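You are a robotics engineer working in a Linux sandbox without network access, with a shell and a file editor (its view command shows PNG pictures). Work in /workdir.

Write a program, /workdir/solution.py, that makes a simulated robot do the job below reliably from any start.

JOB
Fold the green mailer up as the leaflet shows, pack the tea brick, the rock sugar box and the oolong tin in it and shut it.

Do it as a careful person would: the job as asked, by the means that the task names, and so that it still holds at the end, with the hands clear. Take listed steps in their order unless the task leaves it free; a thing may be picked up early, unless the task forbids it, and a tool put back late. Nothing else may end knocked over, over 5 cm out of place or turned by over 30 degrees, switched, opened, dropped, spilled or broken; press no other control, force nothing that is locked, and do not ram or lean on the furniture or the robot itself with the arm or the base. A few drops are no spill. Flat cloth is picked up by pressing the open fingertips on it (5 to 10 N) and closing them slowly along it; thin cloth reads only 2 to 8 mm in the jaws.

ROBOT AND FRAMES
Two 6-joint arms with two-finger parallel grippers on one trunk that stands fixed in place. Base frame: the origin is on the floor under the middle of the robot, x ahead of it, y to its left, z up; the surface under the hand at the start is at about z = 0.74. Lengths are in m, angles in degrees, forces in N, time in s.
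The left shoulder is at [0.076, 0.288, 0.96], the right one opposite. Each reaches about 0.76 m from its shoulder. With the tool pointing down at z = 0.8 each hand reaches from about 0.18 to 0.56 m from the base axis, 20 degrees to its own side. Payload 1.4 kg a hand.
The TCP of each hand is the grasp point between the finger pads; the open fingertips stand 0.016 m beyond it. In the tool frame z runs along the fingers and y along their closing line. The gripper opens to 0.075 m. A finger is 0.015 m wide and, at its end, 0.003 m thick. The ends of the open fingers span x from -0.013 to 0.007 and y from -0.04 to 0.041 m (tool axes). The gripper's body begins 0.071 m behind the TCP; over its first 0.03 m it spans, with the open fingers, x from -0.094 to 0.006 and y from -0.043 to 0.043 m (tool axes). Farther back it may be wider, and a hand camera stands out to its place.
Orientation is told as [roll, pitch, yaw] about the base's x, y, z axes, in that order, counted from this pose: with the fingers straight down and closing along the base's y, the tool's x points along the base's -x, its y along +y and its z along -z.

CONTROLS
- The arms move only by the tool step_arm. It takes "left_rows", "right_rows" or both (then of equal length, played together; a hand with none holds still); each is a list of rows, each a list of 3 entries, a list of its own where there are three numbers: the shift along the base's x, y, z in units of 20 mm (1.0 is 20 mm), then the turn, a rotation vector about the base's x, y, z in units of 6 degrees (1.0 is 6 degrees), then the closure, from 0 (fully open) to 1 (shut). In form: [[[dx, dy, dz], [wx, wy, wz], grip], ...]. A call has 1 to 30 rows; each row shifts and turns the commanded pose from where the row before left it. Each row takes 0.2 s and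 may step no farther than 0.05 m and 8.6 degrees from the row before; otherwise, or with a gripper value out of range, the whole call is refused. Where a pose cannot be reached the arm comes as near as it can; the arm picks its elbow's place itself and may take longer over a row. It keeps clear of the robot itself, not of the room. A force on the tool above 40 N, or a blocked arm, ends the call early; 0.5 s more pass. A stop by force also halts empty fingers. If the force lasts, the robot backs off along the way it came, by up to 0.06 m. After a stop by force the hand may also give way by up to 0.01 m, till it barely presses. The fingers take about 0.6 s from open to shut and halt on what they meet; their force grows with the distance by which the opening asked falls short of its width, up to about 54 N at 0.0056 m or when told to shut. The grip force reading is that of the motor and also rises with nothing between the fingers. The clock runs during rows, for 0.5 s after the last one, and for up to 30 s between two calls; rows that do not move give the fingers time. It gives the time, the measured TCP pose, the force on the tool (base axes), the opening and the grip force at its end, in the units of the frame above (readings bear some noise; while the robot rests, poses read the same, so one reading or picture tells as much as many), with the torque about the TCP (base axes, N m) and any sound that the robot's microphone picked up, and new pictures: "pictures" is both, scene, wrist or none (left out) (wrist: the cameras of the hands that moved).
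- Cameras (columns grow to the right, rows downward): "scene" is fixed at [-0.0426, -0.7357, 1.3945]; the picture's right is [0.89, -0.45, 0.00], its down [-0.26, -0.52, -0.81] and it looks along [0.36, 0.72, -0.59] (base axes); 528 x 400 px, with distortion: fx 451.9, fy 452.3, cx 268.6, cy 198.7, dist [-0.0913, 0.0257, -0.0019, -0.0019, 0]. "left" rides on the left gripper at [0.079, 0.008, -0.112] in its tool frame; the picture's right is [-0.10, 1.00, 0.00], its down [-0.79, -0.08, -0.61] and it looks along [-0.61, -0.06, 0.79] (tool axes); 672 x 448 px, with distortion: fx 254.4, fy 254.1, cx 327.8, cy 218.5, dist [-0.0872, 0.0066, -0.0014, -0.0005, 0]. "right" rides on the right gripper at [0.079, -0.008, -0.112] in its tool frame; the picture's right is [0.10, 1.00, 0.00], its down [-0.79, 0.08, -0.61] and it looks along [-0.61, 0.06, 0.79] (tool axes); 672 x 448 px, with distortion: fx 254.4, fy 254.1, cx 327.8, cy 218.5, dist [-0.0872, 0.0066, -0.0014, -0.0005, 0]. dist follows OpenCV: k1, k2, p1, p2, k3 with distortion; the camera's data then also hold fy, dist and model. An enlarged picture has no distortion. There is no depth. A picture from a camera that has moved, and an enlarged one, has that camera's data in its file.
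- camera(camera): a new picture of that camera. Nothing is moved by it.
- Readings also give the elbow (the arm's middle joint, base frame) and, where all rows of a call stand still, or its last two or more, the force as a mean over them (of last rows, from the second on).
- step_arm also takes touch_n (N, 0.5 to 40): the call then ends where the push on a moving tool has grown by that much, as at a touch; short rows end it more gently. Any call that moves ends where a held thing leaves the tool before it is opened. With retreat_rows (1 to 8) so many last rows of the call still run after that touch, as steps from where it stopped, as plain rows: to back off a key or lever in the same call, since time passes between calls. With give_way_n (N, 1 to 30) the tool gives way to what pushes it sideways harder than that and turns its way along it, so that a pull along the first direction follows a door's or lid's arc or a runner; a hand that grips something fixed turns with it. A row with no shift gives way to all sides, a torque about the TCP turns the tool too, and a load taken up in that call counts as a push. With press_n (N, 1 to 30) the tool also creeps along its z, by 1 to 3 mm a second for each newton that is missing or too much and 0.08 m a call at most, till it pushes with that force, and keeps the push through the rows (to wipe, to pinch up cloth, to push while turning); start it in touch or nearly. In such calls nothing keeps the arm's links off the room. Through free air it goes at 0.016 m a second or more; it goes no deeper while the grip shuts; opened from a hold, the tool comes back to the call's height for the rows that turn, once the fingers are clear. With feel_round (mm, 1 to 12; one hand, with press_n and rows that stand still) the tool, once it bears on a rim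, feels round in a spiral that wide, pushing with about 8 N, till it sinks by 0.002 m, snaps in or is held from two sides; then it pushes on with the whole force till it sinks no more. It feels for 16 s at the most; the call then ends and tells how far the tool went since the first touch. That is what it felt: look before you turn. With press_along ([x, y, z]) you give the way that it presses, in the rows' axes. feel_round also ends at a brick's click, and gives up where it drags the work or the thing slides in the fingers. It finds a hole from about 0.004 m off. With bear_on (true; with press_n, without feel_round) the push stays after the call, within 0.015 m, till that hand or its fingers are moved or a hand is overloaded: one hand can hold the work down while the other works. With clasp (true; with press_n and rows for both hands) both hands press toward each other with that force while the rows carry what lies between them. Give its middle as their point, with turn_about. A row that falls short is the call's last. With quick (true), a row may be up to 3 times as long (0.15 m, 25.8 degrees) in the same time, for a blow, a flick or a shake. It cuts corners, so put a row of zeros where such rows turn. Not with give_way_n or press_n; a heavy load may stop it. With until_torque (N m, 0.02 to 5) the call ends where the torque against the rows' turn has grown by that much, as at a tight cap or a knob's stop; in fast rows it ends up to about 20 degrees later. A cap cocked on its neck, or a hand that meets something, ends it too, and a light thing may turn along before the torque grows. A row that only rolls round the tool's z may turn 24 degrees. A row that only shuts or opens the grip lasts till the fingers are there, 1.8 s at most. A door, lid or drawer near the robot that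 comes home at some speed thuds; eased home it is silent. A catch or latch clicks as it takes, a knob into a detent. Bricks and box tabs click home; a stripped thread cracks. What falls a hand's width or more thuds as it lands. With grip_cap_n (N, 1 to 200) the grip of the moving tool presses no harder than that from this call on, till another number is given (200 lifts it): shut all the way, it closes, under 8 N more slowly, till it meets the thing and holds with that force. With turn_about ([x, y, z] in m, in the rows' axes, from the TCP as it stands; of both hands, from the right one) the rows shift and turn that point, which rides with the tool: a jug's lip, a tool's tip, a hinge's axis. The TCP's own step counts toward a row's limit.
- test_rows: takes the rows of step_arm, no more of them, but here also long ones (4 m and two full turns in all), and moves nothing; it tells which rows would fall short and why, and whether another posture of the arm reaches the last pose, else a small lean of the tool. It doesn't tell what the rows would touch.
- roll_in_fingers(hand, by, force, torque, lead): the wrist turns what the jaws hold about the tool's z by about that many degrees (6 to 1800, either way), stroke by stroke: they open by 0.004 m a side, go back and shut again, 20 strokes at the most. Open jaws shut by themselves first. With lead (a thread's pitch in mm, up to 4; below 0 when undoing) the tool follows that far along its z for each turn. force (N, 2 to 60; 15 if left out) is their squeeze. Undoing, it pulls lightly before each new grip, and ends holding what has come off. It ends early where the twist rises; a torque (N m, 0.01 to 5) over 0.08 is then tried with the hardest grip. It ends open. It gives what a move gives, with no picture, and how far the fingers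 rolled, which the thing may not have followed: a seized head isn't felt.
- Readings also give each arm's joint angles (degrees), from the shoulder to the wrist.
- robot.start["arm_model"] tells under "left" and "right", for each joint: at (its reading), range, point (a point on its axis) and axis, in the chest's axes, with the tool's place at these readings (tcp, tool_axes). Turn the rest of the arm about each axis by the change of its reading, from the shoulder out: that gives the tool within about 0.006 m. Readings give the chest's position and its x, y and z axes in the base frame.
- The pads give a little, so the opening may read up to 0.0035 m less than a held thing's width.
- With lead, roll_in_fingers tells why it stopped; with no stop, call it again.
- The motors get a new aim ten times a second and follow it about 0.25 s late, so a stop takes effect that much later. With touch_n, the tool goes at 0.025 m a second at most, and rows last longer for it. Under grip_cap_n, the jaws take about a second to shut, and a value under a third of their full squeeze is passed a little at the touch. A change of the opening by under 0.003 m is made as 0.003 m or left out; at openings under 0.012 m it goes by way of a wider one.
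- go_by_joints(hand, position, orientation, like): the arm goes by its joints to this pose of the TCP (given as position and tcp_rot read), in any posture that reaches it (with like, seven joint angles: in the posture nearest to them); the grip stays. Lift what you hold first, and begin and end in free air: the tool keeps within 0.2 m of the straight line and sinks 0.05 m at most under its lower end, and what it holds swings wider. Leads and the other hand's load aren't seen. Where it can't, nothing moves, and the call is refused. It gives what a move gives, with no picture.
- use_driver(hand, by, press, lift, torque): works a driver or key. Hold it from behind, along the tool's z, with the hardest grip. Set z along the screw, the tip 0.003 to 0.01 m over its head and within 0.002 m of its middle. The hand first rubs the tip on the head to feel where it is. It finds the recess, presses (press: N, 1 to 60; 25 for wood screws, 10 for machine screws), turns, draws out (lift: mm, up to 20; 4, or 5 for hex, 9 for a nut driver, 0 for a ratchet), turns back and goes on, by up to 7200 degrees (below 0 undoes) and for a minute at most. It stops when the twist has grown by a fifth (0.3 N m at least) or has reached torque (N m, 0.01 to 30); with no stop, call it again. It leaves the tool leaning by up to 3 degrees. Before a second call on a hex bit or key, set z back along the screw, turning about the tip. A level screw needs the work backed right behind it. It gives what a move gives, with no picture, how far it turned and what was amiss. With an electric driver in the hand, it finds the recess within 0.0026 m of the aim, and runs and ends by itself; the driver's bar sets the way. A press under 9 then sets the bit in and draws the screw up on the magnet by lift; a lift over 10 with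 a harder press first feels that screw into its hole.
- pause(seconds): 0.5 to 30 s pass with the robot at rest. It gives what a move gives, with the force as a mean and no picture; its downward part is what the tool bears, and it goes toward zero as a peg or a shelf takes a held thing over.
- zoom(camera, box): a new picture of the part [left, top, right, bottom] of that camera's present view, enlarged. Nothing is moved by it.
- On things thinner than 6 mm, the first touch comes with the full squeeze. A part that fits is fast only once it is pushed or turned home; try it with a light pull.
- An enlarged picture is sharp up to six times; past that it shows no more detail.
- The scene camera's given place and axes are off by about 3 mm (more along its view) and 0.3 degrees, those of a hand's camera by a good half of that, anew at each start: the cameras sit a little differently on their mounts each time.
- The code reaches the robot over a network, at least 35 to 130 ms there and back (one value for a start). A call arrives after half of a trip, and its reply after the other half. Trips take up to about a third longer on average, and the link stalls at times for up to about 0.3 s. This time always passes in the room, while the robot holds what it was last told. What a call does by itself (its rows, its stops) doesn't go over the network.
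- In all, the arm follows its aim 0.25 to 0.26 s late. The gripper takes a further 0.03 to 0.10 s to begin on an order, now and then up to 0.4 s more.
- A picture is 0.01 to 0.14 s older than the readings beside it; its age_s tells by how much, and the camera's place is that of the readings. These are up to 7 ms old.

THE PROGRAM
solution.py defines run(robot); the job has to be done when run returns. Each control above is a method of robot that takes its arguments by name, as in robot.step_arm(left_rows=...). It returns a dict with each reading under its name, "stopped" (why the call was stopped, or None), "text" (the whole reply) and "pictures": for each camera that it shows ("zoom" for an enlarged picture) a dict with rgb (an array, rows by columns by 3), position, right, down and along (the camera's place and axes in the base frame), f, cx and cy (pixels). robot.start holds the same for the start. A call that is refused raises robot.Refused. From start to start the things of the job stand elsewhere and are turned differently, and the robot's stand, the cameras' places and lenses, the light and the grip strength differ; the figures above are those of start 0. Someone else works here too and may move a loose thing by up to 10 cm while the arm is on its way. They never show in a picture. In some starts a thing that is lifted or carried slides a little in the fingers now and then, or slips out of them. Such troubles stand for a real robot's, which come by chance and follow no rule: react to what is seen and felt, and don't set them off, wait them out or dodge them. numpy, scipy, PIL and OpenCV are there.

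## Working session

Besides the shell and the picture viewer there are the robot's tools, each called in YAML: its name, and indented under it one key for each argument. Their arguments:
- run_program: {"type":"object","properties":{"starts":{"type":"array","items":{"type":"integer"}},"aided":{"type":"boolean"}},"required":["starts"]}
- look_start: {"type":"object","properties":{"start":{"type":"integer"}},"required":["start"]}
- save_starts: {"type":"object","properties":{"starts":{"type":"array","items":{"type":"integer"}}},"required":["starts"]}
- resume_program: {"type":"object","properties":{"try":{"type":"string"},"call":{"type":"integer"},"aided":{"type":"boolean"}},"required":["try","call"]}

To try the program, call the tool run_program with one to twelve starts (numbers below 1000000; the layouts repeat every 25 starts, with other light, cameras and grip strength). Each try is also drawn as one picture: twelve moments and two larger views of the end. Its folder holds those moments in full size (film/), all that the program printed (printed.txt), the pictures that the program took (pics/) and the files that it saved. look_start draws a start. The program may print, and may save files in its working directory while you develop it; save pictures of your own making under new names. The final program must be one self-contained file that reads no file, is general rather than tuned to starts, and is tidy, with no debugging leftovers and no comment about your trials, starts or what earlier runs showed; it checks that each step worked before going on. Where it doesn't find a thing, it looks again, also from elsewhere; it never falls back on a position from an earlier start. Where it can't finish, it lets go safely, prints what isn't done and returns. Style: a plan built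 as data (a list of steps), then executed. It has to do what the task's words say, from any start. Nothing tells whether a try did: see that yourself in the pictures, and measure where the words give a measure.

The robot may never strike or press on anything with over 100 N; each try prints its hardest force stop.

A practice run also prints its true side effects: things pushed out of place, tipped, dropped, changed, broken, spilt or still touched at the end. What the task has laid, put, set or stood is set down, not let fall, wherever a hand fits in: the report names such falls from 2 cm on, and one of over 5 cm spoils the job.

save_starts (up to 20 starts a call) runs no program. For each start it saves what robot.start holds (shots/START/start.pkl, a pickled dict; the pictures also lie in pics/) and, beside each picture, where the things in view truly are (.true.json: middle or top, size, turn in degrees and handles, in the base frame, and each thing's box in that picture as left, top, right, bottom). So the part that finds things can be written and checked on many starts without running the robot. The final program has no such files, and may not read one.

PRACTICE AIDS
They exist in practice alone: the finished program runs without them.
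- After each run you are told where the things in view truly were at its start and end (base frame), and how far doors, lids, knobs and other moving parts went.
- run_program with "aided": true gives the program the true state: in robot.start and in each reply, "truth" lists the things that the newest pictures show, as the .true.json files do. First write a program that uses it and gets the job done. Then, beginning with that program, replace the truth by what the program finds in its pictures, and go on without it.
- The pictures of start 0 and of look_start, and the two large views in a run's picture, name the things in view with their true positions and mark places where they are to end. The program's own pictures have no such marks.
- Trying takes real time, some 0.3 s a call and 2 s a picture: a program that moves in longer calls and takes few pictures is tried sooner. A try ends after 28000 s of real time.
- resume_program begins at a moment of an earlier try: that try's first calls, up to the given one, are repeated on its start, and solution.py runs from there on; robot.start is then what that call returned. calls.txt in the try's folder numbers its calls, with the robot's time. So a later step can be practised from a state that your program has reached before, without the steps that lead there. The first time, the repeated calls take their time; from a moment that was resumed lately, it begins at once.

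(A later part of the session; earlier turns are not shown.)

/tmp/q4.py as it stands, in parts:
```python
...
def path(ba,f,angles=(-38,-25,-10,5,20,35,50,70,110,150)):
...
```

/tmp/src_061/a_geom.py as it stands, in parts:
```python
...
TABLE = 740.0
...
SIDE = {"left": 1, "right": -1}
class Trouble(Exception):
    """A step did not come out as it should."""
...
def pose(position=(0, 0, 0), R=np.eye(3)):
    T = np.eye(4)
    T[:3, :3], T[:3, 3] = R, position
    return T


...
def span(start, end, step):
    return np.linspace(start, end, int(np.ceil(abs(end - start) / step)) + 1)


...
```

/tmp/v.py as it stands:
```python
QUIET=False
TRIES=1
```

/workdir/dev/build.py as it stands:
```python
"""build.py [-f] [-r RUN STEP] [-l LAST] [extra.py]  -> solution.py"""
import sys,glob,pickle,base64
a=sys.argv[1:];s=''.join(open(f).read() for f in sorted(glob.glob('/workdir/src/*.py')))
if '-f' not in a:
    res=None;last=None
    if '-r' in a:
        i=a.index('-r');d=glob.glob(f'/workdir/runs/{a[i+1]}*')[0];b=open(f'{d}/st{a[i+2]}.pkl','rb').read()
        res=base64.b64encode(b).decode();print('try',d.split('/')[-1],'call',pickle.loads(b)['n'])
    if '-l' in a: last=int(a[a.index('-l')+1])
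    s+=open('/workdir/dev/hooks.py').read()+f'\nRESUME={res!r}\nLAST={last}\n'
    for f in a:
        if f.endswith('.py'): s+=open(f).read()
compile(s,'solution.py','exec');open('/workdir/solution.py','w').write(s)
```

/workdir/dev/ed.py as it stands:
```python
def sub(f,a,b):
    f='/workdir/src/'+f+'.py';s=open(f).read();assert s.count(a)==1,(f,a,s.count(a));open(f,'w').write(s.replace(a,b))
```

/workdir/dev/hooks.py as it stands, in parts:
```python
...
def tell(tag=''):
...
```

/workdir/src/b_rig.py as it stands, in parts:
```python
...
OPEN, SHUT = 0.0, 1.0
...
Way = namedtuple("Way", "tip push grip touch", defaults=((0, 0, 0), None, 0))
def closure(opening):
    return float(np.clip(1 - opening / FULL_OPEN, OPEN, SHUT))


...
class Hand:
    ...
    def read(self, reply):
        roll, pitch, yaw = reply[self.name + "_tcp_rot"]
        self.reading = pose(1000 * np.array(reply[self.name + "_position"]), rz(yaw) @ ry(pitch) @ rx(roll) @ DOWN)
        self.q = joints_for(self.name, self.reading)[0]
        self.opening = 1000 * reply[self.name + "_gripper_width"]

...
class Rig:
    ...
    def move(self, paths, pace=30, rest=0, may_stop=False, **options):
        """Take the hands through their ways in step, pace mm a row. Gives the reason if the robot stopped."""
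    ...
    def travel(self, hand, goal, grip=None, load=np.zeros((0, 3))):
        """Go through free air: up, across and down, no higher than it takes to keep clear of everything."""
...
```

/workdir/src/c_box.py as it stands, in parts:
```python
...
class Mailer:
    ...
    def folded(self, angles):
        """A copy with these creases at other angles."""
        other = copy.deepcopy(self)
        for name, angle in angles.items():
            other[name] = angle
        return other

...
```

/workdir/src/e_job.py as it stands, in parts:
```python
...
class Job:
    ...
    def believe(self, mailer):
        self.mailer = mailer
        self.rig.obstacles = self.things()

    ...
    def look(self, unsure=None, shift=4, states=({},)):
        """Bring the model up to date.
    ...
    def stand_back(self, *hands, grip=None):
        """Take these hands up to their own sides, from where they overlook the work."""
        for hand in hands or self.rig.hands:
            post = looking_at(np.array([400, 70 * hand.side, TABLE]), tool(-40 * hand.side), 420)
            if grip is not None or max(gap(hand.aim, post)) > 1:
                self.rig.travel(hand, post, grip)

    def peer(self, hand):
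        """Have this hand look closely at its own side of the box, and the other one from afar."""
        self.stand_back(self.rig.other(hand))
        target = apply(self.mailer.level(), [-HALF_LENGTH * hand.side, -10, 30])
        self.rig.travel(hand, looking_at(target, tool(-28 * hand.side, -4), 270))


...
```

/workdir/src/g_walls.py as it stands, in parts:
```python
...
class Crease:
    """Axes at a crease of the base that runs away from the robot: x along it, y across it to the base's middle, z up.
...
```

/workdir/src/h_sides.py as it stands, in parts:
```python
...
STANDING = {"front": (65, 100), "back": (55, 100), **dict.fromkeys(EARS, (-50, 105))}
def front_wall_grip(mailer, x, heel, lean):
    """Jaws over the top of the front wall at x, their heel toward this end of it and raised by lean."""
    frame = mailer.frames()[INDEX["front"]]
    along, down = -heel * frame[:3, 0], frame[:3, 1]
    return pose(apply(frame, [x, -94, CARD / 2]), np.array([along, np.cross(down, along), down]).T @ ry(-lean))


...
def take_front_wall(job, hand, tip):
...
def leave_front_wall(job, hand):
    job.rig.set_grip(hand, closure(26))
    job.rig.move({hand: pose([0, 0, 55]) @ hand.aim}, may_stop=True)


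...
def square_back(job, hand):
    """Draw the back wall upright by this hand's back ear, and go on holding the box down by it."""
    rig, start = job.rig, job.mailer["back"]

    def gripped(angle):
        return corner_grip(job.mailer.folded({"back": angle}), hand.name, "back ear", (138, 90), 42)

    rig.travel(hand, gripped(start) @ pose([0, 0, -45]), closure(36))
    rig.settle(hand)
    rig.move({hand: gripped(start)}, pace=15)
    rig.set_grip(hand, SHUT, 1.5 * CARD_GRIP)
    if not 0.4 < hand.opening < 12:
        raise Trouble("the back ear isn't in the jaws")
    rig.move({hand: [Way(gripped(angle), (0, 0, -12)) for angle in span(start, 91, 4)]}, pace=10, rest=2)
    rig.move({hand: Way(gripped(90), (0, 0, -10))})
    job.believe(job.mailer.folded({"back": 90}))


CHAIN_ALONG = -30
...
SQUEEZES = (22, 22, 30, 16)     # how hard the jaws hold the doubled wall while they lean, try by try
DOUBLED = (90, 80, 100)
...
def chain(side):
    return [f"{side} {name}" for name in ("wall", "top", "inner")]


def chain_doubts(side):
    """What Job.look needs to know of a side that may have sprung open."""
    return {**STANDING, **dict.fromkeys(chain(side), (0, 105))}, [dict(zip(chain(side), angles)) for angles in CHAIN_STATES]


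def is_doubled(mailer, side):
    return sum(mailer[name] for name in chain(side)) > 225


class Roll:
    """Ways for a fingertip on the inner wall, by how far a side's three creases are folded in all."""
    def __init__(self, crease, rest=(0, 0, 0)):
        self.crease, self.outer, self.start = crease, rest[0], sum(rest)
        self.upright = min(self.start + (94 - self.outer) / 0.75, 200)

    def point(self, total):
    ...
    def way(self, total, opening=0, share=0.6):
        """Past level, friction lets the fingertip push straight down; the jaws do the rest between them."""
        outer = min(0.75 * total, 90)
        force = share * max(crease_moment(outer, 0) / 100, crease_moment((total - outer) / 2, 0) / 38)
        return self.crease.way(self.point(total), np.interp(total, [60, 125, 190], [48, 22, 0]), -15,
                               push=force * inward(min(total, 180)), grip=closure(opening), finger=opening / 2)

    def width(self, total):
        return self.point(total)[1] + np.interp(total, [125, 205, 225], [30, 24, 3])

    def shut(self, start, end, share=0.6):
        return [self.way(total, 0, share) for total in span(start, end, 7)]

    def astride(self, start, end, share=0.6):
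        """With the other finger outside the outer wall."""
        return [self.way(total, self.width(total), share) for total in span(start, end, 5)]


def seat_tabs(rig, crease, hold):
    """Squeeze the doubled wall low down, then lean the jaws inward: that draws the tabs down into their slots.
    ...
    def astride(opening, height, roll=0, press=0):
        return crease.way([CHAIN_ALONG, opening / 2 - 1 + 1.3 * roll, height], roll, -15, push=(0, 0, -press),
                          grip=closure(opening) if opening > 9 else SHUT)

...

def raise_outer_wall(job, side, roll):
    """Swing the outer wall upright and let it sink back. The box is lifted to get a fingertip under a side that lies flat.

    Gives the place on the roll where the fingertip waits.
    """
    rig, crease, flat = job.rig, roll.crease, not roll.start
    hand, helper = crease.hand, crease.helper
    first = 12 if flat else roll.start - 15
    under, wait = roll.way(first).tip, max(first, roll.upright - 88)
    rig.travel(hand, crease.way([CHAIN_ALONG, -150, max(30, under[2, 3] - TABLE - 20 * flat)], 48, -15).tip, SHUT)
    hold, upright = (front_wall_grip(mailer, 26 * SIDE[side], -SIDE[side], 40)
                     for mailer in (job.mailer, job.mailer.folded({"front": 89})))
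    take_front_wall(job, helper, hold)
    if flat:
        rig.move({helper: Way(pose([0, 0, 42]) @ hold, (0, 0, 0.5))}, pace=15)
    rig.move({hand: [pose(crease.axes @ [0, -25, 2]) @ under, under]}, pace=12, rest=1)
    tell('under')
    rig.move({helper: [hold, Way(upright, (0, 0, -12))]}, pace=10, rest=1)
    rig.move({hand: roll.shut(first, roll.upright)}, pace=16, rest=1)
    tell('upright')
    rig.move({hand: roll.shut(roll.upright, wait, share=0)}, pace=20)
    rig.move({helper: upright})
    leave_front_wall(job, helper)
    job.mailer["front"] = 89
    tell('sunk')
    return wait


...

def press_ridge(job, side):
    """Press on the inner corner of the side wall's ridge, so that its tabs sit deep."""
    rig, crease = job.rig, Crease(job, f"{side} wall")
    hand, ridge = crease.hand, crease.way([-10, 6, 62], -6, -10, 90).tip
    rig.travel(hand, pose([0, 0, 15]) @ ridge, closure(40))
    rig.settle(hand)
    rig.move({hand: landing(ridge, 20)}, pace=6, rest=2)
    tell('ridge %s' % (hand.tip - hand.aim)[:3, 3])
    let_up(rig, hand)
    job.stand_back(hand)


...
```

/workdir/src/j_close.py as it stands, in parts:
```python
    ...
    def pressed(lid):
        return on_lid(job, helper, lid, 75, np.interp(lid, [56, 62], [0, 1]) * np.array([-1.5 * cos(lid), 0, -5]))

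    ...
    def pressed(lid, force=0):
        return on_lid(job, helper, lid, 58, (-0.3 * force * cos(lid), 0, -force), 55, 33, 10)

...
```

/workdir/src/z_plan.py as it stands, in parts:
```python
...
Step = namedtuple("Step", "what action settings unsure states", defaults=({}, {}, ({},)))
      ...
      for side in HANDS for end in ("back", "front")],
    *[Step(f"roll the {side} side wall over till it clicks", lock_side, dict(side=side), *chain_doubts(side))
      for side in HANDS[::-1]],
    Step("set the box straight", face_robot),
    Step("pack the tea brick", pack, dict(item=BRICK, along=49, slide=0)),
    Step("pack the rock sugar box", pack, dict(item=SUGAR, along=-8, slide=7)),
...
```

resume_program:
  try: "075_start112"
  call: 286
  aided: true

```text
start 112: the program ran to its end; ended at 796 s after 36 calls; force stops 0; side effects: gift left back ear is still touched; gift right inner is still touched; picture: runs/076_start112/film.png
truly, at the start (base frame, m): green mailer middle [0.436, -0.062, 0.741], turned -20.0 degrees; tea brick middle [0.296, -0.271, 0.749], turned 143.0 degrees; green mailer inside top [0.437, -0.059, 0.743], turned -20.0 degrees; rock sugar box middle [0.453, -0.312, 0.75], turned -87.0 degrees; oolong tin middle [0.36, 0.334, 0.75], turned -117.0 degrees; green mailer left back ear middle [0.351, 0.06, 0.741], turned to 0.0 degrees (shut 90.0, open 0.0); green mailer left lid wing middle [0.393, 0.14, 0.741], turned to 0.0 degrees (shut 90.0, open 0.0); green mailer left wall top middle [0.286, -0.009, 0.741], turned to 0.0 degrees (shut 90.0, open 0.0); green mailer left inner wall middle [0.256, 0.002, 0.741], turned to 0.0 degrees (shut 90.0, open 0.0); green mailer left outer wall middle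 [0.316, -0.019, 0.741], turned to -0.0 degrees (shut 90.0, open 0.0); green mailer back wall middle [0.466, 0.021, 0.741], turned to -0.0 degrees (shut 90.0, open 0.0); green mailer lid middle [0.495, 0.102, 0.741], turned to -0.0 degrees (shut 90.0, open 0.0); green mailer left front ear middle [0.293, -0.103, 0.741], turned to -0.0 degrees (shut 90.0, open 0.0); green mailer front wall middle [0.407, -0.145, 0.741], turned to 0.0 degrees (shut 90.0, open 0.0); green mailer tuck flap middle [0.523, 0.18, 0.741], turned to -0.0 degrees (shut 90.0, open 0.0); green mailer right lid wing middle [0.597, 0.067, 0.741], turned to 0.0 degrees (shut 90.0, open 0.0)
truly, at the end (base frame, m): green mailer middle [0.439, -0.005, 0.741], turned -92.0 degrees; tea brick middle [0.496, -0.383, 0.749], turned 178.0 degrees; green mailer inside top [0.443, -0.005, 0.743], turned -92.0 degrees; rock sugar box middle [0.387, -0.38, 0.75], turned 178.0 degrees; oolong tin middle [0.36, 0.334, 0.75], turned -117.0 degrees; green mailer left back ear middle [0.474, 0.091, 0.768], turned to 85.4 degrees (shut 90.0, open 0.0); green mailer right wall top middle [0.436, -0.101, 0.802], turned to 34.5 degrees (shut 90.0, open 0.0); green mailer right inner wall middle [0.437, -0.072, 0.812], turned to 42.0 degrees (shut 90.0, open 0.0); green mailer left front ear middle [0.405, 0.094, 0.772], turned to 83.8 degrees (shut 90.0, open 0.0); green mailer left outer wall middle [0.443, 0.122, 0.742], turned to 0.1 degrees (shut 90.0, open 0.0); green mailer right front ear middle [0.399, -0.099, 0.772], turned to 89.7 degrees (shut 90.0, open 0.0); green mailer right outer wall middle [0.436, -0.103, 0.771], turned to 90.1 degrees (shut 90.0, open 0.0); green mailer left wall top middle [0.444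, 0.155, 0.742], turned to 0.0 degrees (shut 90.0, open 0.0); green mailer right back ear middle [0.468, -0.101, 0.768], turned to 89.6 degrees (shut 90.0, open 0.0); green mailer left lid wing middle [0.499, 0.101, 0.858], turned to 0.0 degrees (shut 90.0, open 0.0); green mailer right lid wing middle [0.494, -0.115, 0.858], turned to -3.4 degrees (shut 90.0, open 0.0)
truly, parts that move: green mailer left back ear turns from 90 (shut) to 0 (open) degrees: 0 at the start, -15.4 to 160 on the way, 85.4 at the end; green mailer left lid wing turns from 90 (shut) to 0 (open) degrees: 0 at the start, 0 to 0 on the way, 0 at the end; green mailer left wall top turns from 90 (shut) to 0 (open) degrees: 0 at the start, 0 to 0 on the way, 0 at the end; green mailer left inner wall turns from 90 (shut) to 0 (open) degrees: 0 at the start, 0 to 0 on the way, -0 at the end; green mailer left outer wall turns from 90 (shut) to 0 (open) degrees: -0 at the start, -0 to 1.5 on the way, 0.1 at the end; green mailer back wall turns from 90 (shut) to 0 (open) degrees: -0 at the start, -0 to 142.2 on the way, 91.8 at the end; green mailer lid turns from 90 (shut) to 0 (open) degrees: -0 at the start, -3.8 to 0.4 on the way, -0.5 at the end; green mailer left front ear turns from 90 (shut) to 0 (open) degrees: -0 at the start, -71.8 to 160.4 on the way, 83.8 at the end
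#294 under T@438,-10,-92 t20 fr=52 ba=51 LFE=84 LBE=84 RFE=82 RBE=85
#296 upright T@441,-10,-92 fr=89 RFE=90 RBE=93 RW=90 RT=18 RI=13
#300 sunk T@442,-11,-92 fr=86 RFE=82 RBE=85 RW=44 RT=5 RI=1
# 100 [81.5  8.   3.5 88.   nan  nan  nan  nan -1.4] [-0.6  1.1  2.2] [-0.4, -0.6, -1.0] @443,-8,-89
# 125 [90.2 17.3 13.5 89.7  nan  nan  nan  nan -4.1] [-0.7 -2.4 -0.4] [-0.8, -2.2, 2.3] @443,-8,-89
# open [90.4 22.4 12.2 90.1  nan  nan  nan  nan -4. ] [-0.2  6.   3.5] [-0.1, -0.1, 1.0] @439,-5,-92
# 132 [90.4 22.7 14.3 90.   nan  nan  nan  nan -4. ] [-0.7  4.9  3.7] [-0.4, -1.8, 2.1] @439,-5,-92
# 139 [90.4 26.1 17.1 90.   nan  nan  nan  nan -3.9] [-0.6  5.   3.8] [-2.0, -1.1, 3.2] @439,-5,-92
# 146 [90.4 29.  22.  89.9 89.9  nan  nan  nan -3.8] [-0.2  5.9  2.8] [-1.3, -0.8, 2.2] @439,-5,-92
# 153 [90.3 31.4 27.3 89.8 89.8  nan  nan  nan -3.6] [-0.2  6.5  2.1] [-0.5, -0.1, 2.8] @439,-5,-92
# 160 [90.2 32.8 32.4 89.7 89.7  nan  nan  nan -3.5] [0.1 7.  2. ] [-1.3, -0.4, 2.4] @439,-5,-92
# 170 [90.1 34.5 42.  89.7 89.6  nan  nan  nan -3.4] [0.5 5.9 0.8] [0.5, 0.3, 1.9] @439,-5,-92
roll the right side wall over till it clicks: end
#322 [14] roll the right side wall over till it clicks (2s) @433,-0,-90 | T@439,-5,-92 fr=83 ba=91 LBE=85 RFE=90 RBE=90 RW=90 RT=34 RI=42 RG=-3
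FAILED at 14 roll the right side wall over till it clicks
END fr=83 ba=91 LFE=84 LBE=85 RFE=90 RBE=90 RW=90 RT=34 RI=42 RG=-3
```

```bash
cd /workdir; sed -n 20,40p src/c_box.py | cut -c1-200
```

```text
        Panel("lid", "back", (0, 116.6), (1, 0), [(88, 116.6, 0), (88, 231.6, 0), (-88, 231.6, 0), (-88, 116.6, 0)]),
        Panel("flap", "lid", (0, 231.6), (1, 0),
              both_halves([(83.3, 231.6), (83.3, 262), (80, 273), (72, 281.5), (60.5, 284.3), (0, 284.3)])),
    ]
    right_side = [
        Panel("front ear", "front", (96, 0), (0, -1),
              [(96, -116), (125.5, -114), (150.6, -99.5), (150.6, -66), (147, -63), (96, -62.5, 0)]),
        Panel("back ear", "back", (96, 0), (0, -1),
              [(96, 62.5), (147, 63), (150.8, 66), (150.8, 99), (126.5, 113), (96, 115, 0)]),
        Panel("wall", "base", (98, 0), (0, -1), [(98, -60.5), (156.6, -60.5, 0), (156.6, 60.5), (98, 60.5, 0)]),
        Panel("top", "wall", (156.6, 0), (0, -1), [(156.6, -57), (163, -56.6, 0), (163, 56.6), (156.6, 57, 0)]),
        Panel("inner", "top", (163, 0), (0, -1),
              [(163, -56.6), (220.7, -53.3), (220.7, -42), (224.3, -40), (224.3, -23), (220.7, -21), (220.7, 21),
               (224.3, 23), (224.3, 40), (220.7, 42), (220.7, 53.3), (163, 56.6, 0)]),
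        Panel("wing", "lid", (88, 0), (0, -1),
              [(88, 118), (93.8, 120.3), (105.5, 126), (113, 131.7), (127, 149), (137.3, 168.3), (137.3, 208.3),
               (88, 225.7, 0)]),
    ]
    shared = {p.name for p in panels}
    for side, s in (("right", 1), ("left", -1)):
        for p in right_side:
```

```bash
cd /workdir
python3 - <<'E'
s=open('src/h_sides.py').read()
s=s.replace('''    rig.move({hand: Way(gripped(90), (0, 0, -10))})
    job.believe(job.mailer.folded({"back": 90}))
''','''    rig.move({hand: Way(gripped(90), (0, 0, -4.5))}, rest=1)
    job.believe(job.mailer.folded({"back": 90}))


def leave_ear(rig, hand):
    rig.move({hand: Way(hand.aim, grip=closure(30))}, rest=1)
    rig.move({hand: hand.aim @ pose([0, 0, -45])}, pace=15)


def raise_back(job, attempt):
    """Folding the ears leaves the back wall leaning. Its ear would then stand above the side and bend the wrong crease."""
    job.stand_back(job.rig.left)
    square_back(job, job.rig.right)
    leave_ear(job.rig, job.rig.right)
    job.believe(job.mailer.folded({"back": 74}))
    job.peer(job.rig.right)
    job.look(STANDING, shift=12)
    if job.mailer["back"] < 60:
        raise Trouble("the back wall sank again")
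''')
a=s.index('def raise_outer_wall('); b=s.index('def press_ridge(')
s=s[:a]+'''def raise_side(job, side, roll):
    """Hold the box by its front wall and swing the side up. The box is lifted to get a fingertip under a side that lies flat."""
    rig, crease, flat = job.rig, roll.crease, not roll.start
    hand, helper = crease.hand, crease.helper
    first = 12 if flat else roll.start - 15
    under = roll.way(first).tip
    rig.travel(hand, crease.way([CHAIN_ALONG, -150, max(30, under[2, 3] - TABLE - 20 * flat)], 48, -15).tip, SHUT)
    hold, upright = (front_wall_grip(mailer, 26 * SIDE[side], -SIDE[side], 40)
                     for mailer in (job.mailer, job.mailer.folded({"front": 89})))
    take_front_wall(job, helper, hold)
    if flat:
        rig.move({helper: Way(pose([0, 0, 42]) @ hold, (0, 0, 0.5))}, pace=15)
    rig.move({hand: [pose(crease.axes @ [0, -25, 2]) @ under, under]}, pace=12, rest=1)
    tell('under')
    rig.move({helper: [hold, Way(upright, (0, 0, -12))]}, pace=10, rest=1)
    parting = [roll.way(roll.upright, opening) for opening in span(0, roll.width(roll.upright), 9)]
    rig.move({hand: [roll.way(total) for total in span(first, roll.upright, 7)] + parting
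              + roll.astride(roll.upright, roll.level)}, pace=16)
    tell('170')
    rig.move({helper: upright})
    leave_front_wall(job, helper)
    job.mailer["front"] = 89


def roll_side(job, side):
    """Raise the outer wall and roll the inner wall over the ears."""
    rig, crease, doubled = job.rig, Crease(job, f"{side} wall"), is_doubled(job.mailer, side)
    hand, helper = crease.hand, crease.helper
    rest, fresh = [job.mailer[name] for name in chain(side)], Roll(crease)
    roll = fresh if doubled or sum(rest) < 25 else Roll(crease, rest)
    if doubled:
        job.stand_back(helper)
        rig.travel(hand, roll.way(roll.level, roll.width(roll.level)).tip, closure(roll.width(roll.level)))
    else:
        raise_side(job, side, roll)
    square_back(job, helper)
    tell('squared %s' % (helper.tip - helper.aim)[:3, 3])
    rig.move({hand: roll.astride(roll.level, 205)}, pace=16, rest=2)
    tell('205 %s' % (hand.tip - hand.aim)[:3, 3])
    rig.move({hand: roll.astride(205, 230)}, pace=8, rest=1)
    tell('230 %s' % (hand.tip - hand.aim)[:3, 3])
    for hold in SQUEEZES:
        if not seat_tabs(rig, crease, hold) or rig.clicks:
            break
    rig.move({hand: fresh.astride(230, 140, share=0)}, pace=16)
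    tell('up %s' % (helper.tip - helper.aim)[:3, 3])
    leave_ear(rig, helper)
    tell('free')
    job.believe(job.mailer.folded(dict(zip(chain(side), DOUBLED))))
    job.peer(hand)
    unsure, states = (STANDING, ({},)) if rig.clicks else chain_doubts(side)
    job.look(unsure, 12, states)


'''+s[b:]
s=s.replace('''        self.upright = min(self.start + (94 - self.outer) / 0.75, 200)
''','''        self.upright = min(self.start + (94 - self.outer) / 0.75, 200)     # the outer wall stands
        self.level = max(self.upright, 170)                                # the inner wall can be held down from above
''')
s=s.replace('''    def shut(self, start, end, share=0.6):
        return [self.way(total, 0, share) for total in span(start, end, 7)]

''','')
open('src/h_sides.py','w').write(s)
s=open('src/z_plan.py').read()
s=s.replace('''    *[Step(f"roll the {side}''','''    Step("draw the back wall upright", raise_back, {}, STANDING),
    Step("set the box straight", face_robot),
    *[Step(f"roll the {side}''')
s=s.replace('''    Step("set the box straight", face_robot),
    Step("pack the tea''','''    Step("set the box straight again", face_robot),
    Step("pack the tea''')
open('src/z_plan.py','w').write(s)
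E
grep -n "def span" -A4 src/a_geom.py; python3 dev/build.py -r 074_start5 14 -l 17 /tmp/v.py
```

```text
98:def span(start, end, step):
99-    return np.linspace(start, end, int(np.ceil(abs(end - start) / step)) + 1)
100-
101-
102-# ---------------------------------------------------------------- arm kinematics
try 074_start5 call 314
```

resume_program:
  try: "074_start5"
  call: 314
  aided: true

```text
start 5: the program ran to its end; ended at 932 s after 59 calls; force stops 0; side effects: none; picture: runs/077_start5/film.png
truly, at the start (base frame, m): green mailer middle [0.377, -0.043, 0.741], turned -78.0 degrees; tea brick middle [0.302, -0.269, 0.749], turned 37.0 degrees; green mailer inside top [0.381, -0.043, 0.743], turned -78.0 degrees; rock sugar box middle [0.48, -0.301, 0.75], turned -15.0 degrees; oolong tin middle [0.312, 0.277, 0.75], turned 112.0 degrees; green mailer left outer wall middle [0.351, 0.082, 0.741], turned to -0.0 degrees (shut 90.0, open 0.0); green mailer left wall top middle [0.345, 0.113, 0.741], turned to 0.0 degrees (shut 90.0, open 0.0); green mailer left inner wall middle [0.338, 0.144, 0.741], turned to 0.0 degrees (shut 90.0, open 0.0); green mailer left front ear middle [0.268, 0.058, 0.741], turned to -0.0 degrees (shut 90.0, open 0.0); green mailer right front ear middle [0.317, -0.179, 0.741], turned to -0.0 degrees (shut 90.0, open 0.0); green mailer left back ear middle [0.438, 0.093, 0.741], turned to 0.0 degrees (shut 90.0, open 0.0); green mailer right wall top middle [0.41, -0.2, 0.741], turned to 0.0 degrees (shut 90.0, open 0.0); green mailer right inner wall middle [0.416, -0.231, 0.741], turned to 0.0 degrees (shut 90.0, open 0.0); green mailer right outer wall middle [0.403, -0.168, 0.741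], turned to -0.0 degrees (shut 90.0, open 0.0); green mailer front wall middle [0.291, -0.061, 0.741], turned to 0.0 degrees (shut 90.0, open 0.0); green mailer back wall middle [0.464, -0.025, 0.741], turned to -0.0 degrees (shut 90.0, open 0.0)
truly, at the end (base frame, m): green mailer middle [0.428, 0.0, 0.741], turned -93.0 degrees; tea brick middle [0.493, -0.372, 0.749], turned 0.0 degrees; green mailer inside top [0.432, 0.0, 0.743], turned -93.0 degrees; rock sugar box middle [0.384, -0.373, 0.75], turned 0.0 degrees; oolong tin middle [0.386, 0.372, 0.75], turned -167.0 degrees; green mailer right lid wing middle [0.487, -0.112, 0.858], turned to 0.1 degrees (shut 90.0, open 0.0); green mailer left lid wing middle [0.498, 0.105, 0.858], turned to 0.1 degrees (shut 90.0, open 0.0); green mailer right wall top middle [0.423, -0.095, 0.799], turned to 92.8 degrees (shut 90.0, open 0.0); green mailer left inner wall middle [0.438, 0.191, 0.742], turned to -0.0 degrees (shut 90.0, open 0.0); green mailer left front ear middle [0.399, 0.1, 0.77], turned to 81.9 degrees (shut 90.0, open 0.0); green mailer left wall top middle [0.436, 0.159, 0.742], turned to -0.0 degrees (shut 90.0, open 0.0); green mailer right outer wall middle [0.423, -0.099, 0.771], turned to 89.5 degrees (shut 90.0, open 0.0); green mailer right inner wall middle [0.423, -0.092, 0.771], turned to 86.5 degrees (shut 90.0, open 0.0); green mailer left outer wall middle [0.434, 0.127, 0.742], turned to 0.5 degrees (shut 90.0, open 0.0); green mailer left back ear middle [0.468, 0.1, 0.77], turned to 73.4 degrees (shut 90.0, open 0.0); green mailer tuck flap middle [0.496, -0.004, 0.939], turned to 0.0 degrees (shut 90.0, open 0.0)
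truly, parts that move: green mailer left outer wall turns from 90 (shut) to 0 (open) degrees: -0 at the start, -0 to 1.4 on the way, 0.5 at the end; green mailer left wall top turns from 90 (shut) to 0 (open) degrees: 0 at the start, 0 to 0 on the way, -0 at the end; green mailer left inner wall turns from 90 (shut) to 0 (open) degrees: 0 at the start, 0 to 0 on the way, -0 at the end; green mailer left front ear turns from 90 (shut) to 0 (open) degrees: -0 at the start, -73.1 to 157.7 on the way, 81.9 at the end; green mailer right front ear turns from 90 (shut) to 0 (open) degrees: -0 at the start, -73.1 to 155 on the way, 89.5 at the end; green mailer left back ear turns from 90 (shut) to 0 (open) degrees: 0 at the start, -15.4 to 140.7 on the way, 73.4 at the end; green mailer right wall top turns from 90 (shut) to 0 (open) degrees: 0 at the start, 0 to 97.5 on the way, 92.8 at the end; green mailer right inner wall turns from 90 (shut) to 0 (open) degrees: 0 at the start, 0 to 110.5 on the way, 86.5 at the end
#329 look s505 m0.16 d [ 3.1 -0.3] 0.2 
#329 [14] draw the back wall upright (5s) @433,-4,-93 | T@430,-4,-93 fr=73 ba=70 LFE=82 LBE=73 RFE=81 RBE=71
#329 [15] set the box straight (0s) @433,-4,-93 | T@430,-4,-93
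#338 under T@423,-3,-93 t20 fr=54 ba=65
#341 170 T@426,-3,-93 fr=89 RFE=90 RBE=99 RW=90 RT=50 RI=21
#350 squared [2.1 0.4 0.5] T@427,-3,-93 fr=88 ba=85 LBE=74 RBE=90 RW=90 RI=23
#351 205 [ 0.7 -0.9 -0.4] T@427,-3,-93 fr=87 RFE=89 RW=83 RT=86 RI=26
#352 230 [ 0.9 -0.7 -2.7] T@427,-5,-93 RW=88 RT=97 RI=40
#354 raised [-30.8  18.1  12.5] T@428,-3,-93 t1 ba=64 RI=52
#355 shut 8.5 [-31.3   6.6  11.8] T@428,0,-93 fr=88 ba=85 RW=90 RT=70 RI=110
#357 rolled 9.5 [-33.5   6.    9.7] 4.4 T@428,0,-93 fr=87 ba=86 RFE=90 RT=75 RI=106
  #358 heard: click, click
#358 rolled 12.7 [-33.8   4.9   9.4] 8.9 T@428,0,-93 RT=80 RI=100
#360 open T@428,0,-93 t1 ba=64 RI=99
#361 up [ 1.2  1.9 -0.7] T@428,0,-93 t1
#363 free T@428,0,-93 fr=89 ba=87
#368 look s498 m0.18 d [ 3.1 -1.6] 0.1 LFE:73/82 RFE:82/90 RBE:81/90
#370 ridge [-1.7  2.3 -2.9] T@428,0,-93 fr=88 RT=94 RI=86
#373 [16] roll the right side wall over till it clicks (6s) @431,-2,-93 | T@428,0,-93 fr=89 RT=93
END fr=89 ba=87 LFE=82 LBE=73 RFE=90 RBE=90 RW=90 RT=93 RI=86
```

```bash
cd /workdir; python3 - <<'E'
s=open('src/h_sides.py').read()
s=s.replace('''    rig.move({hand: [Way(gripped(angle), (0, 0, -12)) for angle in span(start, 91, 4)]}, pace=10, rest=2)
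    rig.move({hand: Way(gripped(90), (0, 0, -4.5))}, rest=1)
''','''    over = np.clip(0.3 * (90 - start), 0.5, 6)     # the ear meets the base and slips in the jaws
    rig.move({hand: [Way(gripped(angle), (0, 0, -12)) for angle in span(start, 90 + over, 4)]}, pace=10, rest=2)
    rig.move({hand: Way(gripped(90 + 0.5 * over), (0, 0, -4.5))}, rest=1)
''')
open('src/h_sides.py','w').write(s)
E
sed -n '/\[16\]/,$p' runs/075_start120/log.txt | cut -c1-170 | head -70; grep -B8 -A12 "stopped" runs/074_start21/log.txt | cut -c1-170 | tail -32
```

```text
#437 [16] set the box straight (0s) @426,-2,-90 | T@438,2,-90
#441 hover [-16.8 -11.5   0. ] -0.3 T@438,2,-90 fr=91
#446 hover [-0.  -0.9  0. ] -0.1 T@438,2,-90
#449 gripped 44.7 of 45 [-0.5 -0.8 -1.8] T@438,2,-90
#458 down [-2.3 -1.3 -1.8] T@438,2,-90 fr=90
#467 seen [49.5  2.6  2.7] T@438,2,-90
#467 [17] pack the tea brick (1s) @426,-2,-90 | T@438,2,-90
   items  brick[48. -1. 12.]y-89t0
#470 hover [-18.2  -9.1   0. ] -1.9 T@438,2,-90
#472 hover [-0.2 -0.3  0. ] 0.1 T@438,2,-90
#476 gripped 41.1 of 42 [-0.2 -1.7 -1.6] T@438,2,-90
  #477 stopped: stopped in row 3 (right hand): the held thing left the tool; the commanded pose is now the measured o
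pack the rock sugar box: the arm stopped: stopped in row 3 (right hand): the held thing left the tool; the commanded pose is now the measured one
#486 look s445 m0.26 d [-12.4  -5.2] -0.1 
#491 hover [ 1.4 -0.2  0. ] -0.5 T@438,2,-90
#495 gripped 41.7 of 42 [-2.3  0.3 -1.7] T@438,2,-90
#506 down [-2.7 -1.3 -1.6] T@438,2,-90
#511 seen [-0.9  4.4  2.7] T@438,2,-90
#511 [18] pack the rock sugar box (1s) @426,-3,-90 | T@438,2,-90
   items  brick[48. -1. 12.]y-89t0 box[-2. -2. 13.]y-89t0
#517 hover [-1.9  0.6  0. ] 0.0 T@438,2,-90
#523 gripped 52.5 of 53 [-2.8 -0.6 -3.4] T@438,2,-90
#532 down [-0.  -0.1 -0.7] T@438,2,-90
#538 seen [-47.5   8.4   2.7] T@438,2,-90
#538 [19] pack the oolong tin (1s) @426,-3,-90 | T@438,2,-90
   items  brick[48. -1. 12.]y-89t0 box[ 2. -2. 13.]y-89t0 tin[-46.   3.  13.]y-49t0
#545 turned T@436,1,-89 LG=90 RG=92
#546 carried [-1.5  2.4 -2.2] [-1.8 -2.3 -4.2] T@436,1,-89 li=40 LG=92
#549 one left T@433,2,-91 LG=94 RG=87
#559 both left [-0.4  1.6 -4.5] T@434,2,-91 t1 ba=91 LG=87
#562 61 [ 0.8  0.9 -0.1] T@433,2,-91 li=57 fl=2 LG=88 RG=88
#564 DRIFT left [-2.5 -2.3 -7.2] 0.1 [ 0.7 -0.8 -1.4] [0.5, 0.2, -1.5]
#567 flap left T@433,2,-91 li=62 fl=-1
#570 lid down T@433,2,-91 li=88
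#571 lid free T@433,2,-91 li=64
#576 look s355 m0.22 d [-10.   -4.6] -0.3 
#576 [20] tuck the lid's wings in (1s) @423,-3,-91 | T@433,2,-91
#579 held T@433,2,-91 li=88
#581 peak [-4.8 -3.2 -0.6] T@433,2,-91 fr=91 li=86 fl=48
#591 look s319 m0.22 d [-9.  -5.2] -0.1 
#591 [21] bend the flap (1s) @424,-3,-91 | T@433,2,-91 li=70 fl=21
   items  brick[48.  -1.2 12. ]y-89t0 box[ 1. -2. 13.]y-89t0 tin[-47.1   3.2  13. ]y-49t0
#598 push 4.2 [-9.5 -2.7 -5.7] T@434,3,-91 li=50 fl=121
#599 hook [-1.8  1.  -0.6] T@434,1,-90 li=61 fl=114
#600 relaxed [ 1.7 -0.5 -0. ] T@435,1,-90 fr=90 fl=112
#602 pressed [ 4.3 -0.2  0.5] [ 0.1  5.1 -5.8] T@435,1,-90 fr=87 li=80 fl=103
#603 out T@433,1,-89 fr=88 li=82 fl=95
#604 shut [-2.   7.1 -2.9] T@433,1,-89 li=91 fl=88 LG=89 RG=89
#610 look s286 m0.26 d [-9.7 -6.7] -0.2 li:86/91
#610 [22] tuck the flap in (2s) @423,-6,-89 | T@433,1,-89
   items  brick[48.  -0.8 12. ]y-89t0 box[ 1. -2. 13.]y-89t0 tin[-47.9   4.8  13. ]y-51t0
#613 home [-3.9  2.3 -3.1] T@433,1,-89
#619 home [-2.4 -0.6 -2.9] T@433,1,-89
#625 look s277 m0.30 d [-9.7 -6.5] -0.2 li:85/91
#625 [23] press the lid home (2s) @423,-5,-89 | T@433,1,-89
END fr=89 ba=91 li=91 fl=88 LFE=90 LBE=90 LW=90 LT=93 LI=87 LG=89 RFE=90 RBE=90 RW=90 RT=91 RI=88 RG=89
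#557 look s298 m0.28 d [-9.6 12.8] 1.7 
#557 [21] bend the flap (1s) @422,-0,-89 | T@432,-13,-91 li=76 fl=20
   items  brick[49.   0.9 12. ]y-90t0 box[-1. -2. 13.]y-90t0 tin[-48.1   5.2  13. ]y-78t0
#565 push 4.2 [-5.1 -3.9 -4. ] T@431,-12,-90 li=47 fl=115
#566 hook [-6.4 -2.2 -2.7] T@431,-13,-89 li=56 fl=120
#567 relaxed [ 1.8 -1.7  0.4] T@433,-14,-89 fr=90 li=57 fl=111
#569 pressed [ 3.4 -1.1  0.7] [ 3.6  0.8 -0.9] T@433,-14,-89 fr=88 li=74 fl=107
#570 out T@432,-14,-89 li=77 fl=98
  #571 stopped: stopped in row 2 (left hand): the force on the tool passed its limit at 40 N (the readings are from a
tuck the flap in: the arm stopped: stopped in row 2 (left hand): the force on the tool passed its limit at 40 N (the readings are from after the stop); the commanded pose
#580 look s274 m0.32 d [-8.8 16. ] 1.7 li:86/91
#580 [22] tuck the flap in (4s) @423,4,-86 | T@432,-12,-88 fr=89 li=91 fl=88 LG=89 RG=89
   items  brick[48.   0.3 12. ]y-90t0 box[-1.1 -3.  13. ]y-90t0 tin[-46.8   7.6  13. ]y-81t0
#582 home [-4.1  4.  -3.4] T@432,-12,-88
#588 home [-4.2 -3.6 -4.3] T@432,-12,-88
#594 look s273 m0.31 d [-10.3  13.4] 1.7 li:86/91
#594 [23] press the lid home (1s) @422,1,-86 | T@432,-12,-88
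END fr=89 ba=91 li=91 fl=88 LFE=90 LBE=90 LW=90 LT=93 LI=86 LG=89 RFE=90 RBE=90 RW=90 RT=92 RI=88 RG=89
```

```bash
cd /workdir; cat src/j_close.py
```

```text
# ---------------------------------------------------------------- shutting the lid

WINGS = [f"{side} wing" for side in HANDS]
LID_HINGE, FLAP_HINGE = 116.6, 231.6
SHUT_LID = 79
WINGS_IN = 40      # the lid's angle at which the side walls keep the wings in
LID_FREE = {"lid": (40, 92), "flap": (0, 100)}


def wing_grip(mailer, side):
    return corner_grip(mailer, side, "wing", (113, LID_HINGE + 82), 38)


def tuck_wings(job, attempt):
    """Turn both wings in, and tip the lid forward by them till they stand between the side walls."""
    rig, mailer = job.rig, job.mailer
    if mailer["lid"] > 50:
        return job.believe(mailer.folded(dict.fromkeys(WINGS, 88)))

    def gripped(hand, wing, lid):
        """The grippers splay a little as the wings come in, which keeps the two wrists apart."""
        trial = mailer.folded({f"{hand.name} wing": wing, "lid": lid})
        tip, splay = wing_grip(trial, hand.name), np.interp(wing, [60, 90], [0, 3 * hand.side]) * trial.frame("lid")[:3, 2]
        return Way(about(tip[:3, 3], turn(splay)) @ tip, (0, 0, -min(4.5, 175 / (82 * sin(max(lid, 0)) + 25))))

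    for hand in rig.hands:
        rig.travel(hand, wing_grip(mailer, hand.name) @ pose([0, 0, -55]), closure(32))
    rig.settle(*rig.hands)
    rig.move({hand: wing_grip(mailer, hand.name) for hand in rig.hands}, pace=15)
    rig.move({hand: hand.way._replace(grip=SHUT) for hand in rig.hands}, rest=3, grip_cap_n=1.5 * CARD_GRIP)
    if not all(has_card(hand) for hand in rig.hands):
        raise Trouble("a wing isn't in the jaws")
    rig.move({hand: [gripped(hand, wing, mailer["lid"]) for wing in np.linspace(mailer[f"{hand.name} wing"], 93, 20)]
              for hand in rig.hands}, rest=2)
    tell('turned')
    rig.move({hand: [gripped(hand, np.interp(lid, [5, 18, 36], [93, 97, 95]), lid) for lid in span(mailer["lid"], WINGS_IN, 3)]
              for hand in rig.hands}, rest=2)
    tell('carried %s %s' % tuple((hand.tip - hand.aim)[:3, 3] for hand in rig.hands))
    job.believe(mailer.folded({"lid": WINGS_IN, **dict.fromkeys(WINGS, 92)}))
    hand, helper, axes = rig.right, rig.left, job.mailer.frame("lid")[:3, :3]

    def leave_wing(hand):
        rig.move({hand: Way(hand.aim, grip=closure(20))}, rest=1)
        clear = pose(axes @ [0, 32, 14]) @ hand.aim
        rig.move({hand: [clear, pose([0, 75 * hand.side, 0]) @ clear]}, pace=15)

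    def carried(lid):
        return Way(flap_grip(job.mailer.folded({"lid": lid})), (0, 0, -2.5))

    def pressed(lid):
        return on_lid(job, helper, lid, 75, np.interp(lid, [56, 62], [0, 1]) * np.array([-1.5 * cos(lid), 0, -5]))

    rig.move({helper: Way(helper.aim, (0, 0, -4))})
    leave_wing(hand)
    tell('one left')
    rig.travel(hand, carried(WINGS_IN).tip @ pose([0, 0, -50]), closure(36))
    rig.settle(hand)
    rig.move({hand: carried(WINGS_IN).tip}, pace=15)
    rig.set_grip(hand, SHUT, CARD_GRIP)
    if not has_card(hand):
        raise Trouble("the flap isn't in the jaws")
    rig.move({hand: carried(WINGS_IN)})
    leave_wing(helper)
    tell('both left %s' % (hand.tip - hand.aim)[:3, 3])
    job.stand_back(helper)
    rig.move({hand: [carried(lid) for lid in span(WINGS_IN, 59, 4)]}, pace=12, rest=2)
    tell('61 %s' % (hand.tip - hand.aim)[:3, 3])
    job.believe(job.mailer.folded({"lid": 59}))
    rig.travel(helper, pressed(48).tip, SHUT)
    rig.move({helper: [pressed(56), pressed(61)]}, pace=8, rest=1)
    rig.move({hand: Way(hand.aim, grip=closure(30))}, rest=1)
    rig.move({hand: hand.aim @ pose([0, 0, -50])}, pace=15)
    tell('flap left')
    job.stand_back(hand)
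    rig.move({helper: [pressed(lid) for lid in span(61, 89, 5)]}, pace=12, rest=2)
    tell('lid down')
    rig.move({helper: [helper.aim] + [on_lid(job, helper, lid, 75) for lid in span(80, 30, 10)]}, pace=12, rest=2)
    tell('lid free')
    job.believe(job.mailer.folded({"lid": 60, **dict.fromkeys(WINGS, 88)}))
    job.stand_back()
    job.look({"lid": (10, 90)}, shift=10)
    if job.mailer["lid"] < 50:
        raise Trouble("the wings aren't between the side walls")


def flap_grip(mailer):
    """Jaws over the straight flap's right corner."""
    frame = mailer.frame("flap")
    along, down = -frame[:3, 0], -frame[:3, 1]
    return pose(apply(frame, [52, FLAP_HINGE + 26, CARD / 2]), np.array([along, np.cross(down, along), down]).T @ ry(48))


def lid_point(mailer, hand, lid, out, aside):
    return apply(mailer.folded({"lid": lid}).frame("lid"), [-hand.side * aside, LID_HINGE + out, -2 * cos(lid)])


def on_lid(job, hand, lid, out, push=(0, 0, 0), aside=25, roll=25, pitch=6):
    """Shut fingertips on the lid's top, this far out from its hinge."""
    crease = Crease(job, f"{hand.name} wall")
    return crease.way(crease.local(lid_point(job.mailer, hand, lid, out, aside)), roll, pitch, 90, push=push)


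FLAP_ASIDE, FLAP_EDGE = 26, 284.3


def bend_flap(job, attempt):
    """Hold the lid down and fold its flap over the front wall."""
    rig, crease = job.rig, Crease(job, "right wall")
    hand, helper, start, rest = crease.hand, crease.helper, job.mailer["lid"], job.mailer["flap"]
    peak = 68 + 8 * attempt

    def pushed(flap, share=1, lid=None):
        frame = job.mailer.folded({"lid": lid or np.interp(flap, [30, 50, 72], [88, 86, 82]), "flap": flap}).frame("flap")
        point = apply(frame, [FLAP_ASIDE, FLAP_HINGE + 40, -2.5 * sin(flap)])
        force = share * (crease_moment(flap, rest) + max(0, 3 * (flap - 40))) / 40 * frame[:3, 2]
        return crease.way(crease.local(point), 15, np.interp(flap, [0, 70], [-10, -30]), 90, push=force @ crease.axes)

    def held(lid, weight, brace=0):
        return on_lid(job, helper, lid, 35, (-brace, 0, -weight))

    rig.travel(helper, held(start - 25, 0).tip, SHUT)
    rig.move({helper: [held(start, 0), held(88, 14)]}, pace=8, rest=1)
    tell('held')
    rig.travel(hand, pushed(rest - 10, lid=start).tip, SHUT)
    ways = [pushed(flap) for flap in span(rest - 10, peak, 6)]
    rig.move({hand: ways, helper: [held(88, 14, 0.5 * way.push[0]) for way in ways]}, pace=8, rest=2)
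    tell('peak %s' % (hand.tip - hand.aim)[:3, 3])
    rig.move({hand: [pushed(flap, 0.3) for flap in span(peak, 0, 10)] + [pushed(0, lid=55)], helper: held(88, 14)}, pace=12)
    rig.move({hand: pose([0, 60 * hand.side, 15]) @ hand.aim})
    rig.move({helper: [held(88, 0), held(50, 0), pose([0, 0, 30]) @ held(50, 0).tip]}, pace=10)
    job.believe(job.mailer.folded({"lid": 68, "flap": 30}))
    job.stand_back()
    job.look({"lid": (45, 90), "flap": (0, 60)}, shift=8)
    if job.mailer["flap"] < 12:
        raise Trouble("the flap stays straight")


def is_shut(mailer):
    return mailer["lid"] > SHUT_LID and mailer["flap"] > SHUT_LID


def tuck_flap(job, attempt):
    """Push the flap's edge in over the front wall, and shut the lid with the fingertips as a shoehorn."""
    rig, crease, behind, mailer = job.rig, Crease(job, "right wall"), Crease(job, "left wall"), job.mailer
    hand, helper, rest = crease.hand, crease.helper, mailer["flap"]
    hinge = apply(mailer.frame("lid"), [FLAP_ASIDE, LID_HINGE, 0])
    if is_shut(mailer):
        return

    def edge(lid, flap):
        return apply(mailer.folded({"lid": lid, "flap": flap}).frame("flap"), [FLAP_ASIDE, FLAP_EDGE, 0])

    def horn(point, force=0, press=0):
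        """The push points at the lid's hinge, so it folds the flap and leaves the lid."""
        along = (hinge - point) / np.linalg.norm(hinge - point)
        return crease.way(crease.local(point) - [2.5, 0, 9], 25, -14, 90, push=force * along @ crease.axes - [0, 0, press])

    def backstop(force=0, off=(0, 0, 0)):
        return behind.way(behind.local(apply(mailer.level(), [FLAP_ASIDE, 64, 53])) + off, 55, 9, 90, push=(-force, 0, 0))

    def pressed(lid, force=0):
        return on_lid(job, helper, lid, 58, (-0.3 * force * cos(lid), 0, -force), 55, 33, 10)

    def short():
        return crease.local(hand.aim[:3, 3]) - crease.local(hand.tip[:3, 3])

    flaps = span(rest, 116, 5)
    edges = [edge(np.interp(flap, [rest, 90, 116], [mailer["lid"], 53, 52]), flap) for flap in flaps]
    forces = [crease_moment(flap, rest) / np.interp(flap, [0, 30, 60, 90, 116], [5, 19, 33, 47, 68]) for flap in flaps]
    rig.travel(helper, backstop(off=(12, 0, 8)).tip, SHUT)
    rig.travel(hand, pose([-22, 0, 0]) @ horn(edges[0]).tip, SHUT)
    rig.settle(hand, helper)
    rig.move({hand: horn(edges[0]), helper: backstop()}, pace=8)
    rig.move({hand: list(map(horn, edges, forces, np.interp(flaps, [80, 110], [-1.5, 0]))), helper: [backstop(force) for force in forces]}, pace=8, rest=2)
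    force = forces[-1]
    for _ in range(4):
        tell('push %.1f %s' % (force, short()))
        if short()[0] < 2:
            break
        force += min(0.3 * short()[0] + 0.5, 3)
        rig.move({hand: horn(edges[-1], force), helper: backstop(force)}, rest=2)
    inside = np.array([*edges[-1][:2], TABLE + 62])
    rig.move({hand: horn(inside, force, 3)}, pace=4, rest=2)
    tell('hook %s' % short())
    rig.move({hand: horn(inside, 0, 1), helper: [backstop(), backstop(off=(12, 0, 8))]}, pace=4, rest=1)
    tell('relaxed %s' % short())
    job.believe(mailer.folded({"lid": 55, "flap": 110}))
    if short()[0] > 16 or short()[2] < -6:
        raise Trouble("the fingertips aren't inside the front wall")
    rig.travel(helper, pressed(35).tip)
    rig.move({helper: [pressed(54), pressed(62, 8), pressed(72, 10)]}, pace=6, rest=2)
    tell('pressed %s %s' % (short(), (helper.tip - helper.aim)[:3, 3]))
    rig.move({hand: [hand.aim, hand.aim @ pose([0, 0, -14]), pose([-50, 0, 30]) @ hand.aim]}, pace=6)
    tell('out')
    rig.move({helper: pressed(90, 16)}, pace=6, rest=2)
    tell('shut %s' % (helper.tip - helper.aim)[:3, 3])
    let_up(rig, helper)
    job.believe(mailer.folded({"lid": 90, "flap": 90}))
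    job.stand_back()
    job.look(LID_FREE, shift=10)
    if not is_shut(job.mailer):
        raise Trouble("the lid doesn't stay shut")


def press_lid(job, attempt):
    """Press the lid home along its front edge."""
    rig = job.rig
    for hand in rig.hands:
        spot = on_lid(job, hand, 90, 100, aside=45, roll=15, pitch=-5)
        rig.travel(hand, pose([0, 0, 28]) @ spot.tip, SHUT)
        rig.move({hand: landing(spot.tip, 10)}, pace=6, rest=2)
        tell('home %s' % (hand.tip - hand.aim)[:3, 3])
        let_up(rig, hand)
        job.stand_back(hand)
    job.look(LID_FREE, shift=6)
    if not is_shut(job.mailer):
        raise Trouble("the lid doesn't stay shut")
```

```bash
cd /workdir; python3 - <<'E'
import sys; sys.path.insert(0,'dev')
from ed import sub
sub('j_close',"rig.move({helper: pressed(90, 16)}, pace=6, rest=2)","rig.move({helper: pressed(90, 16)}, pace=6, rest=2, may_stop=True)")
E
python3 dev/build.py
```

```text
(no output)
```

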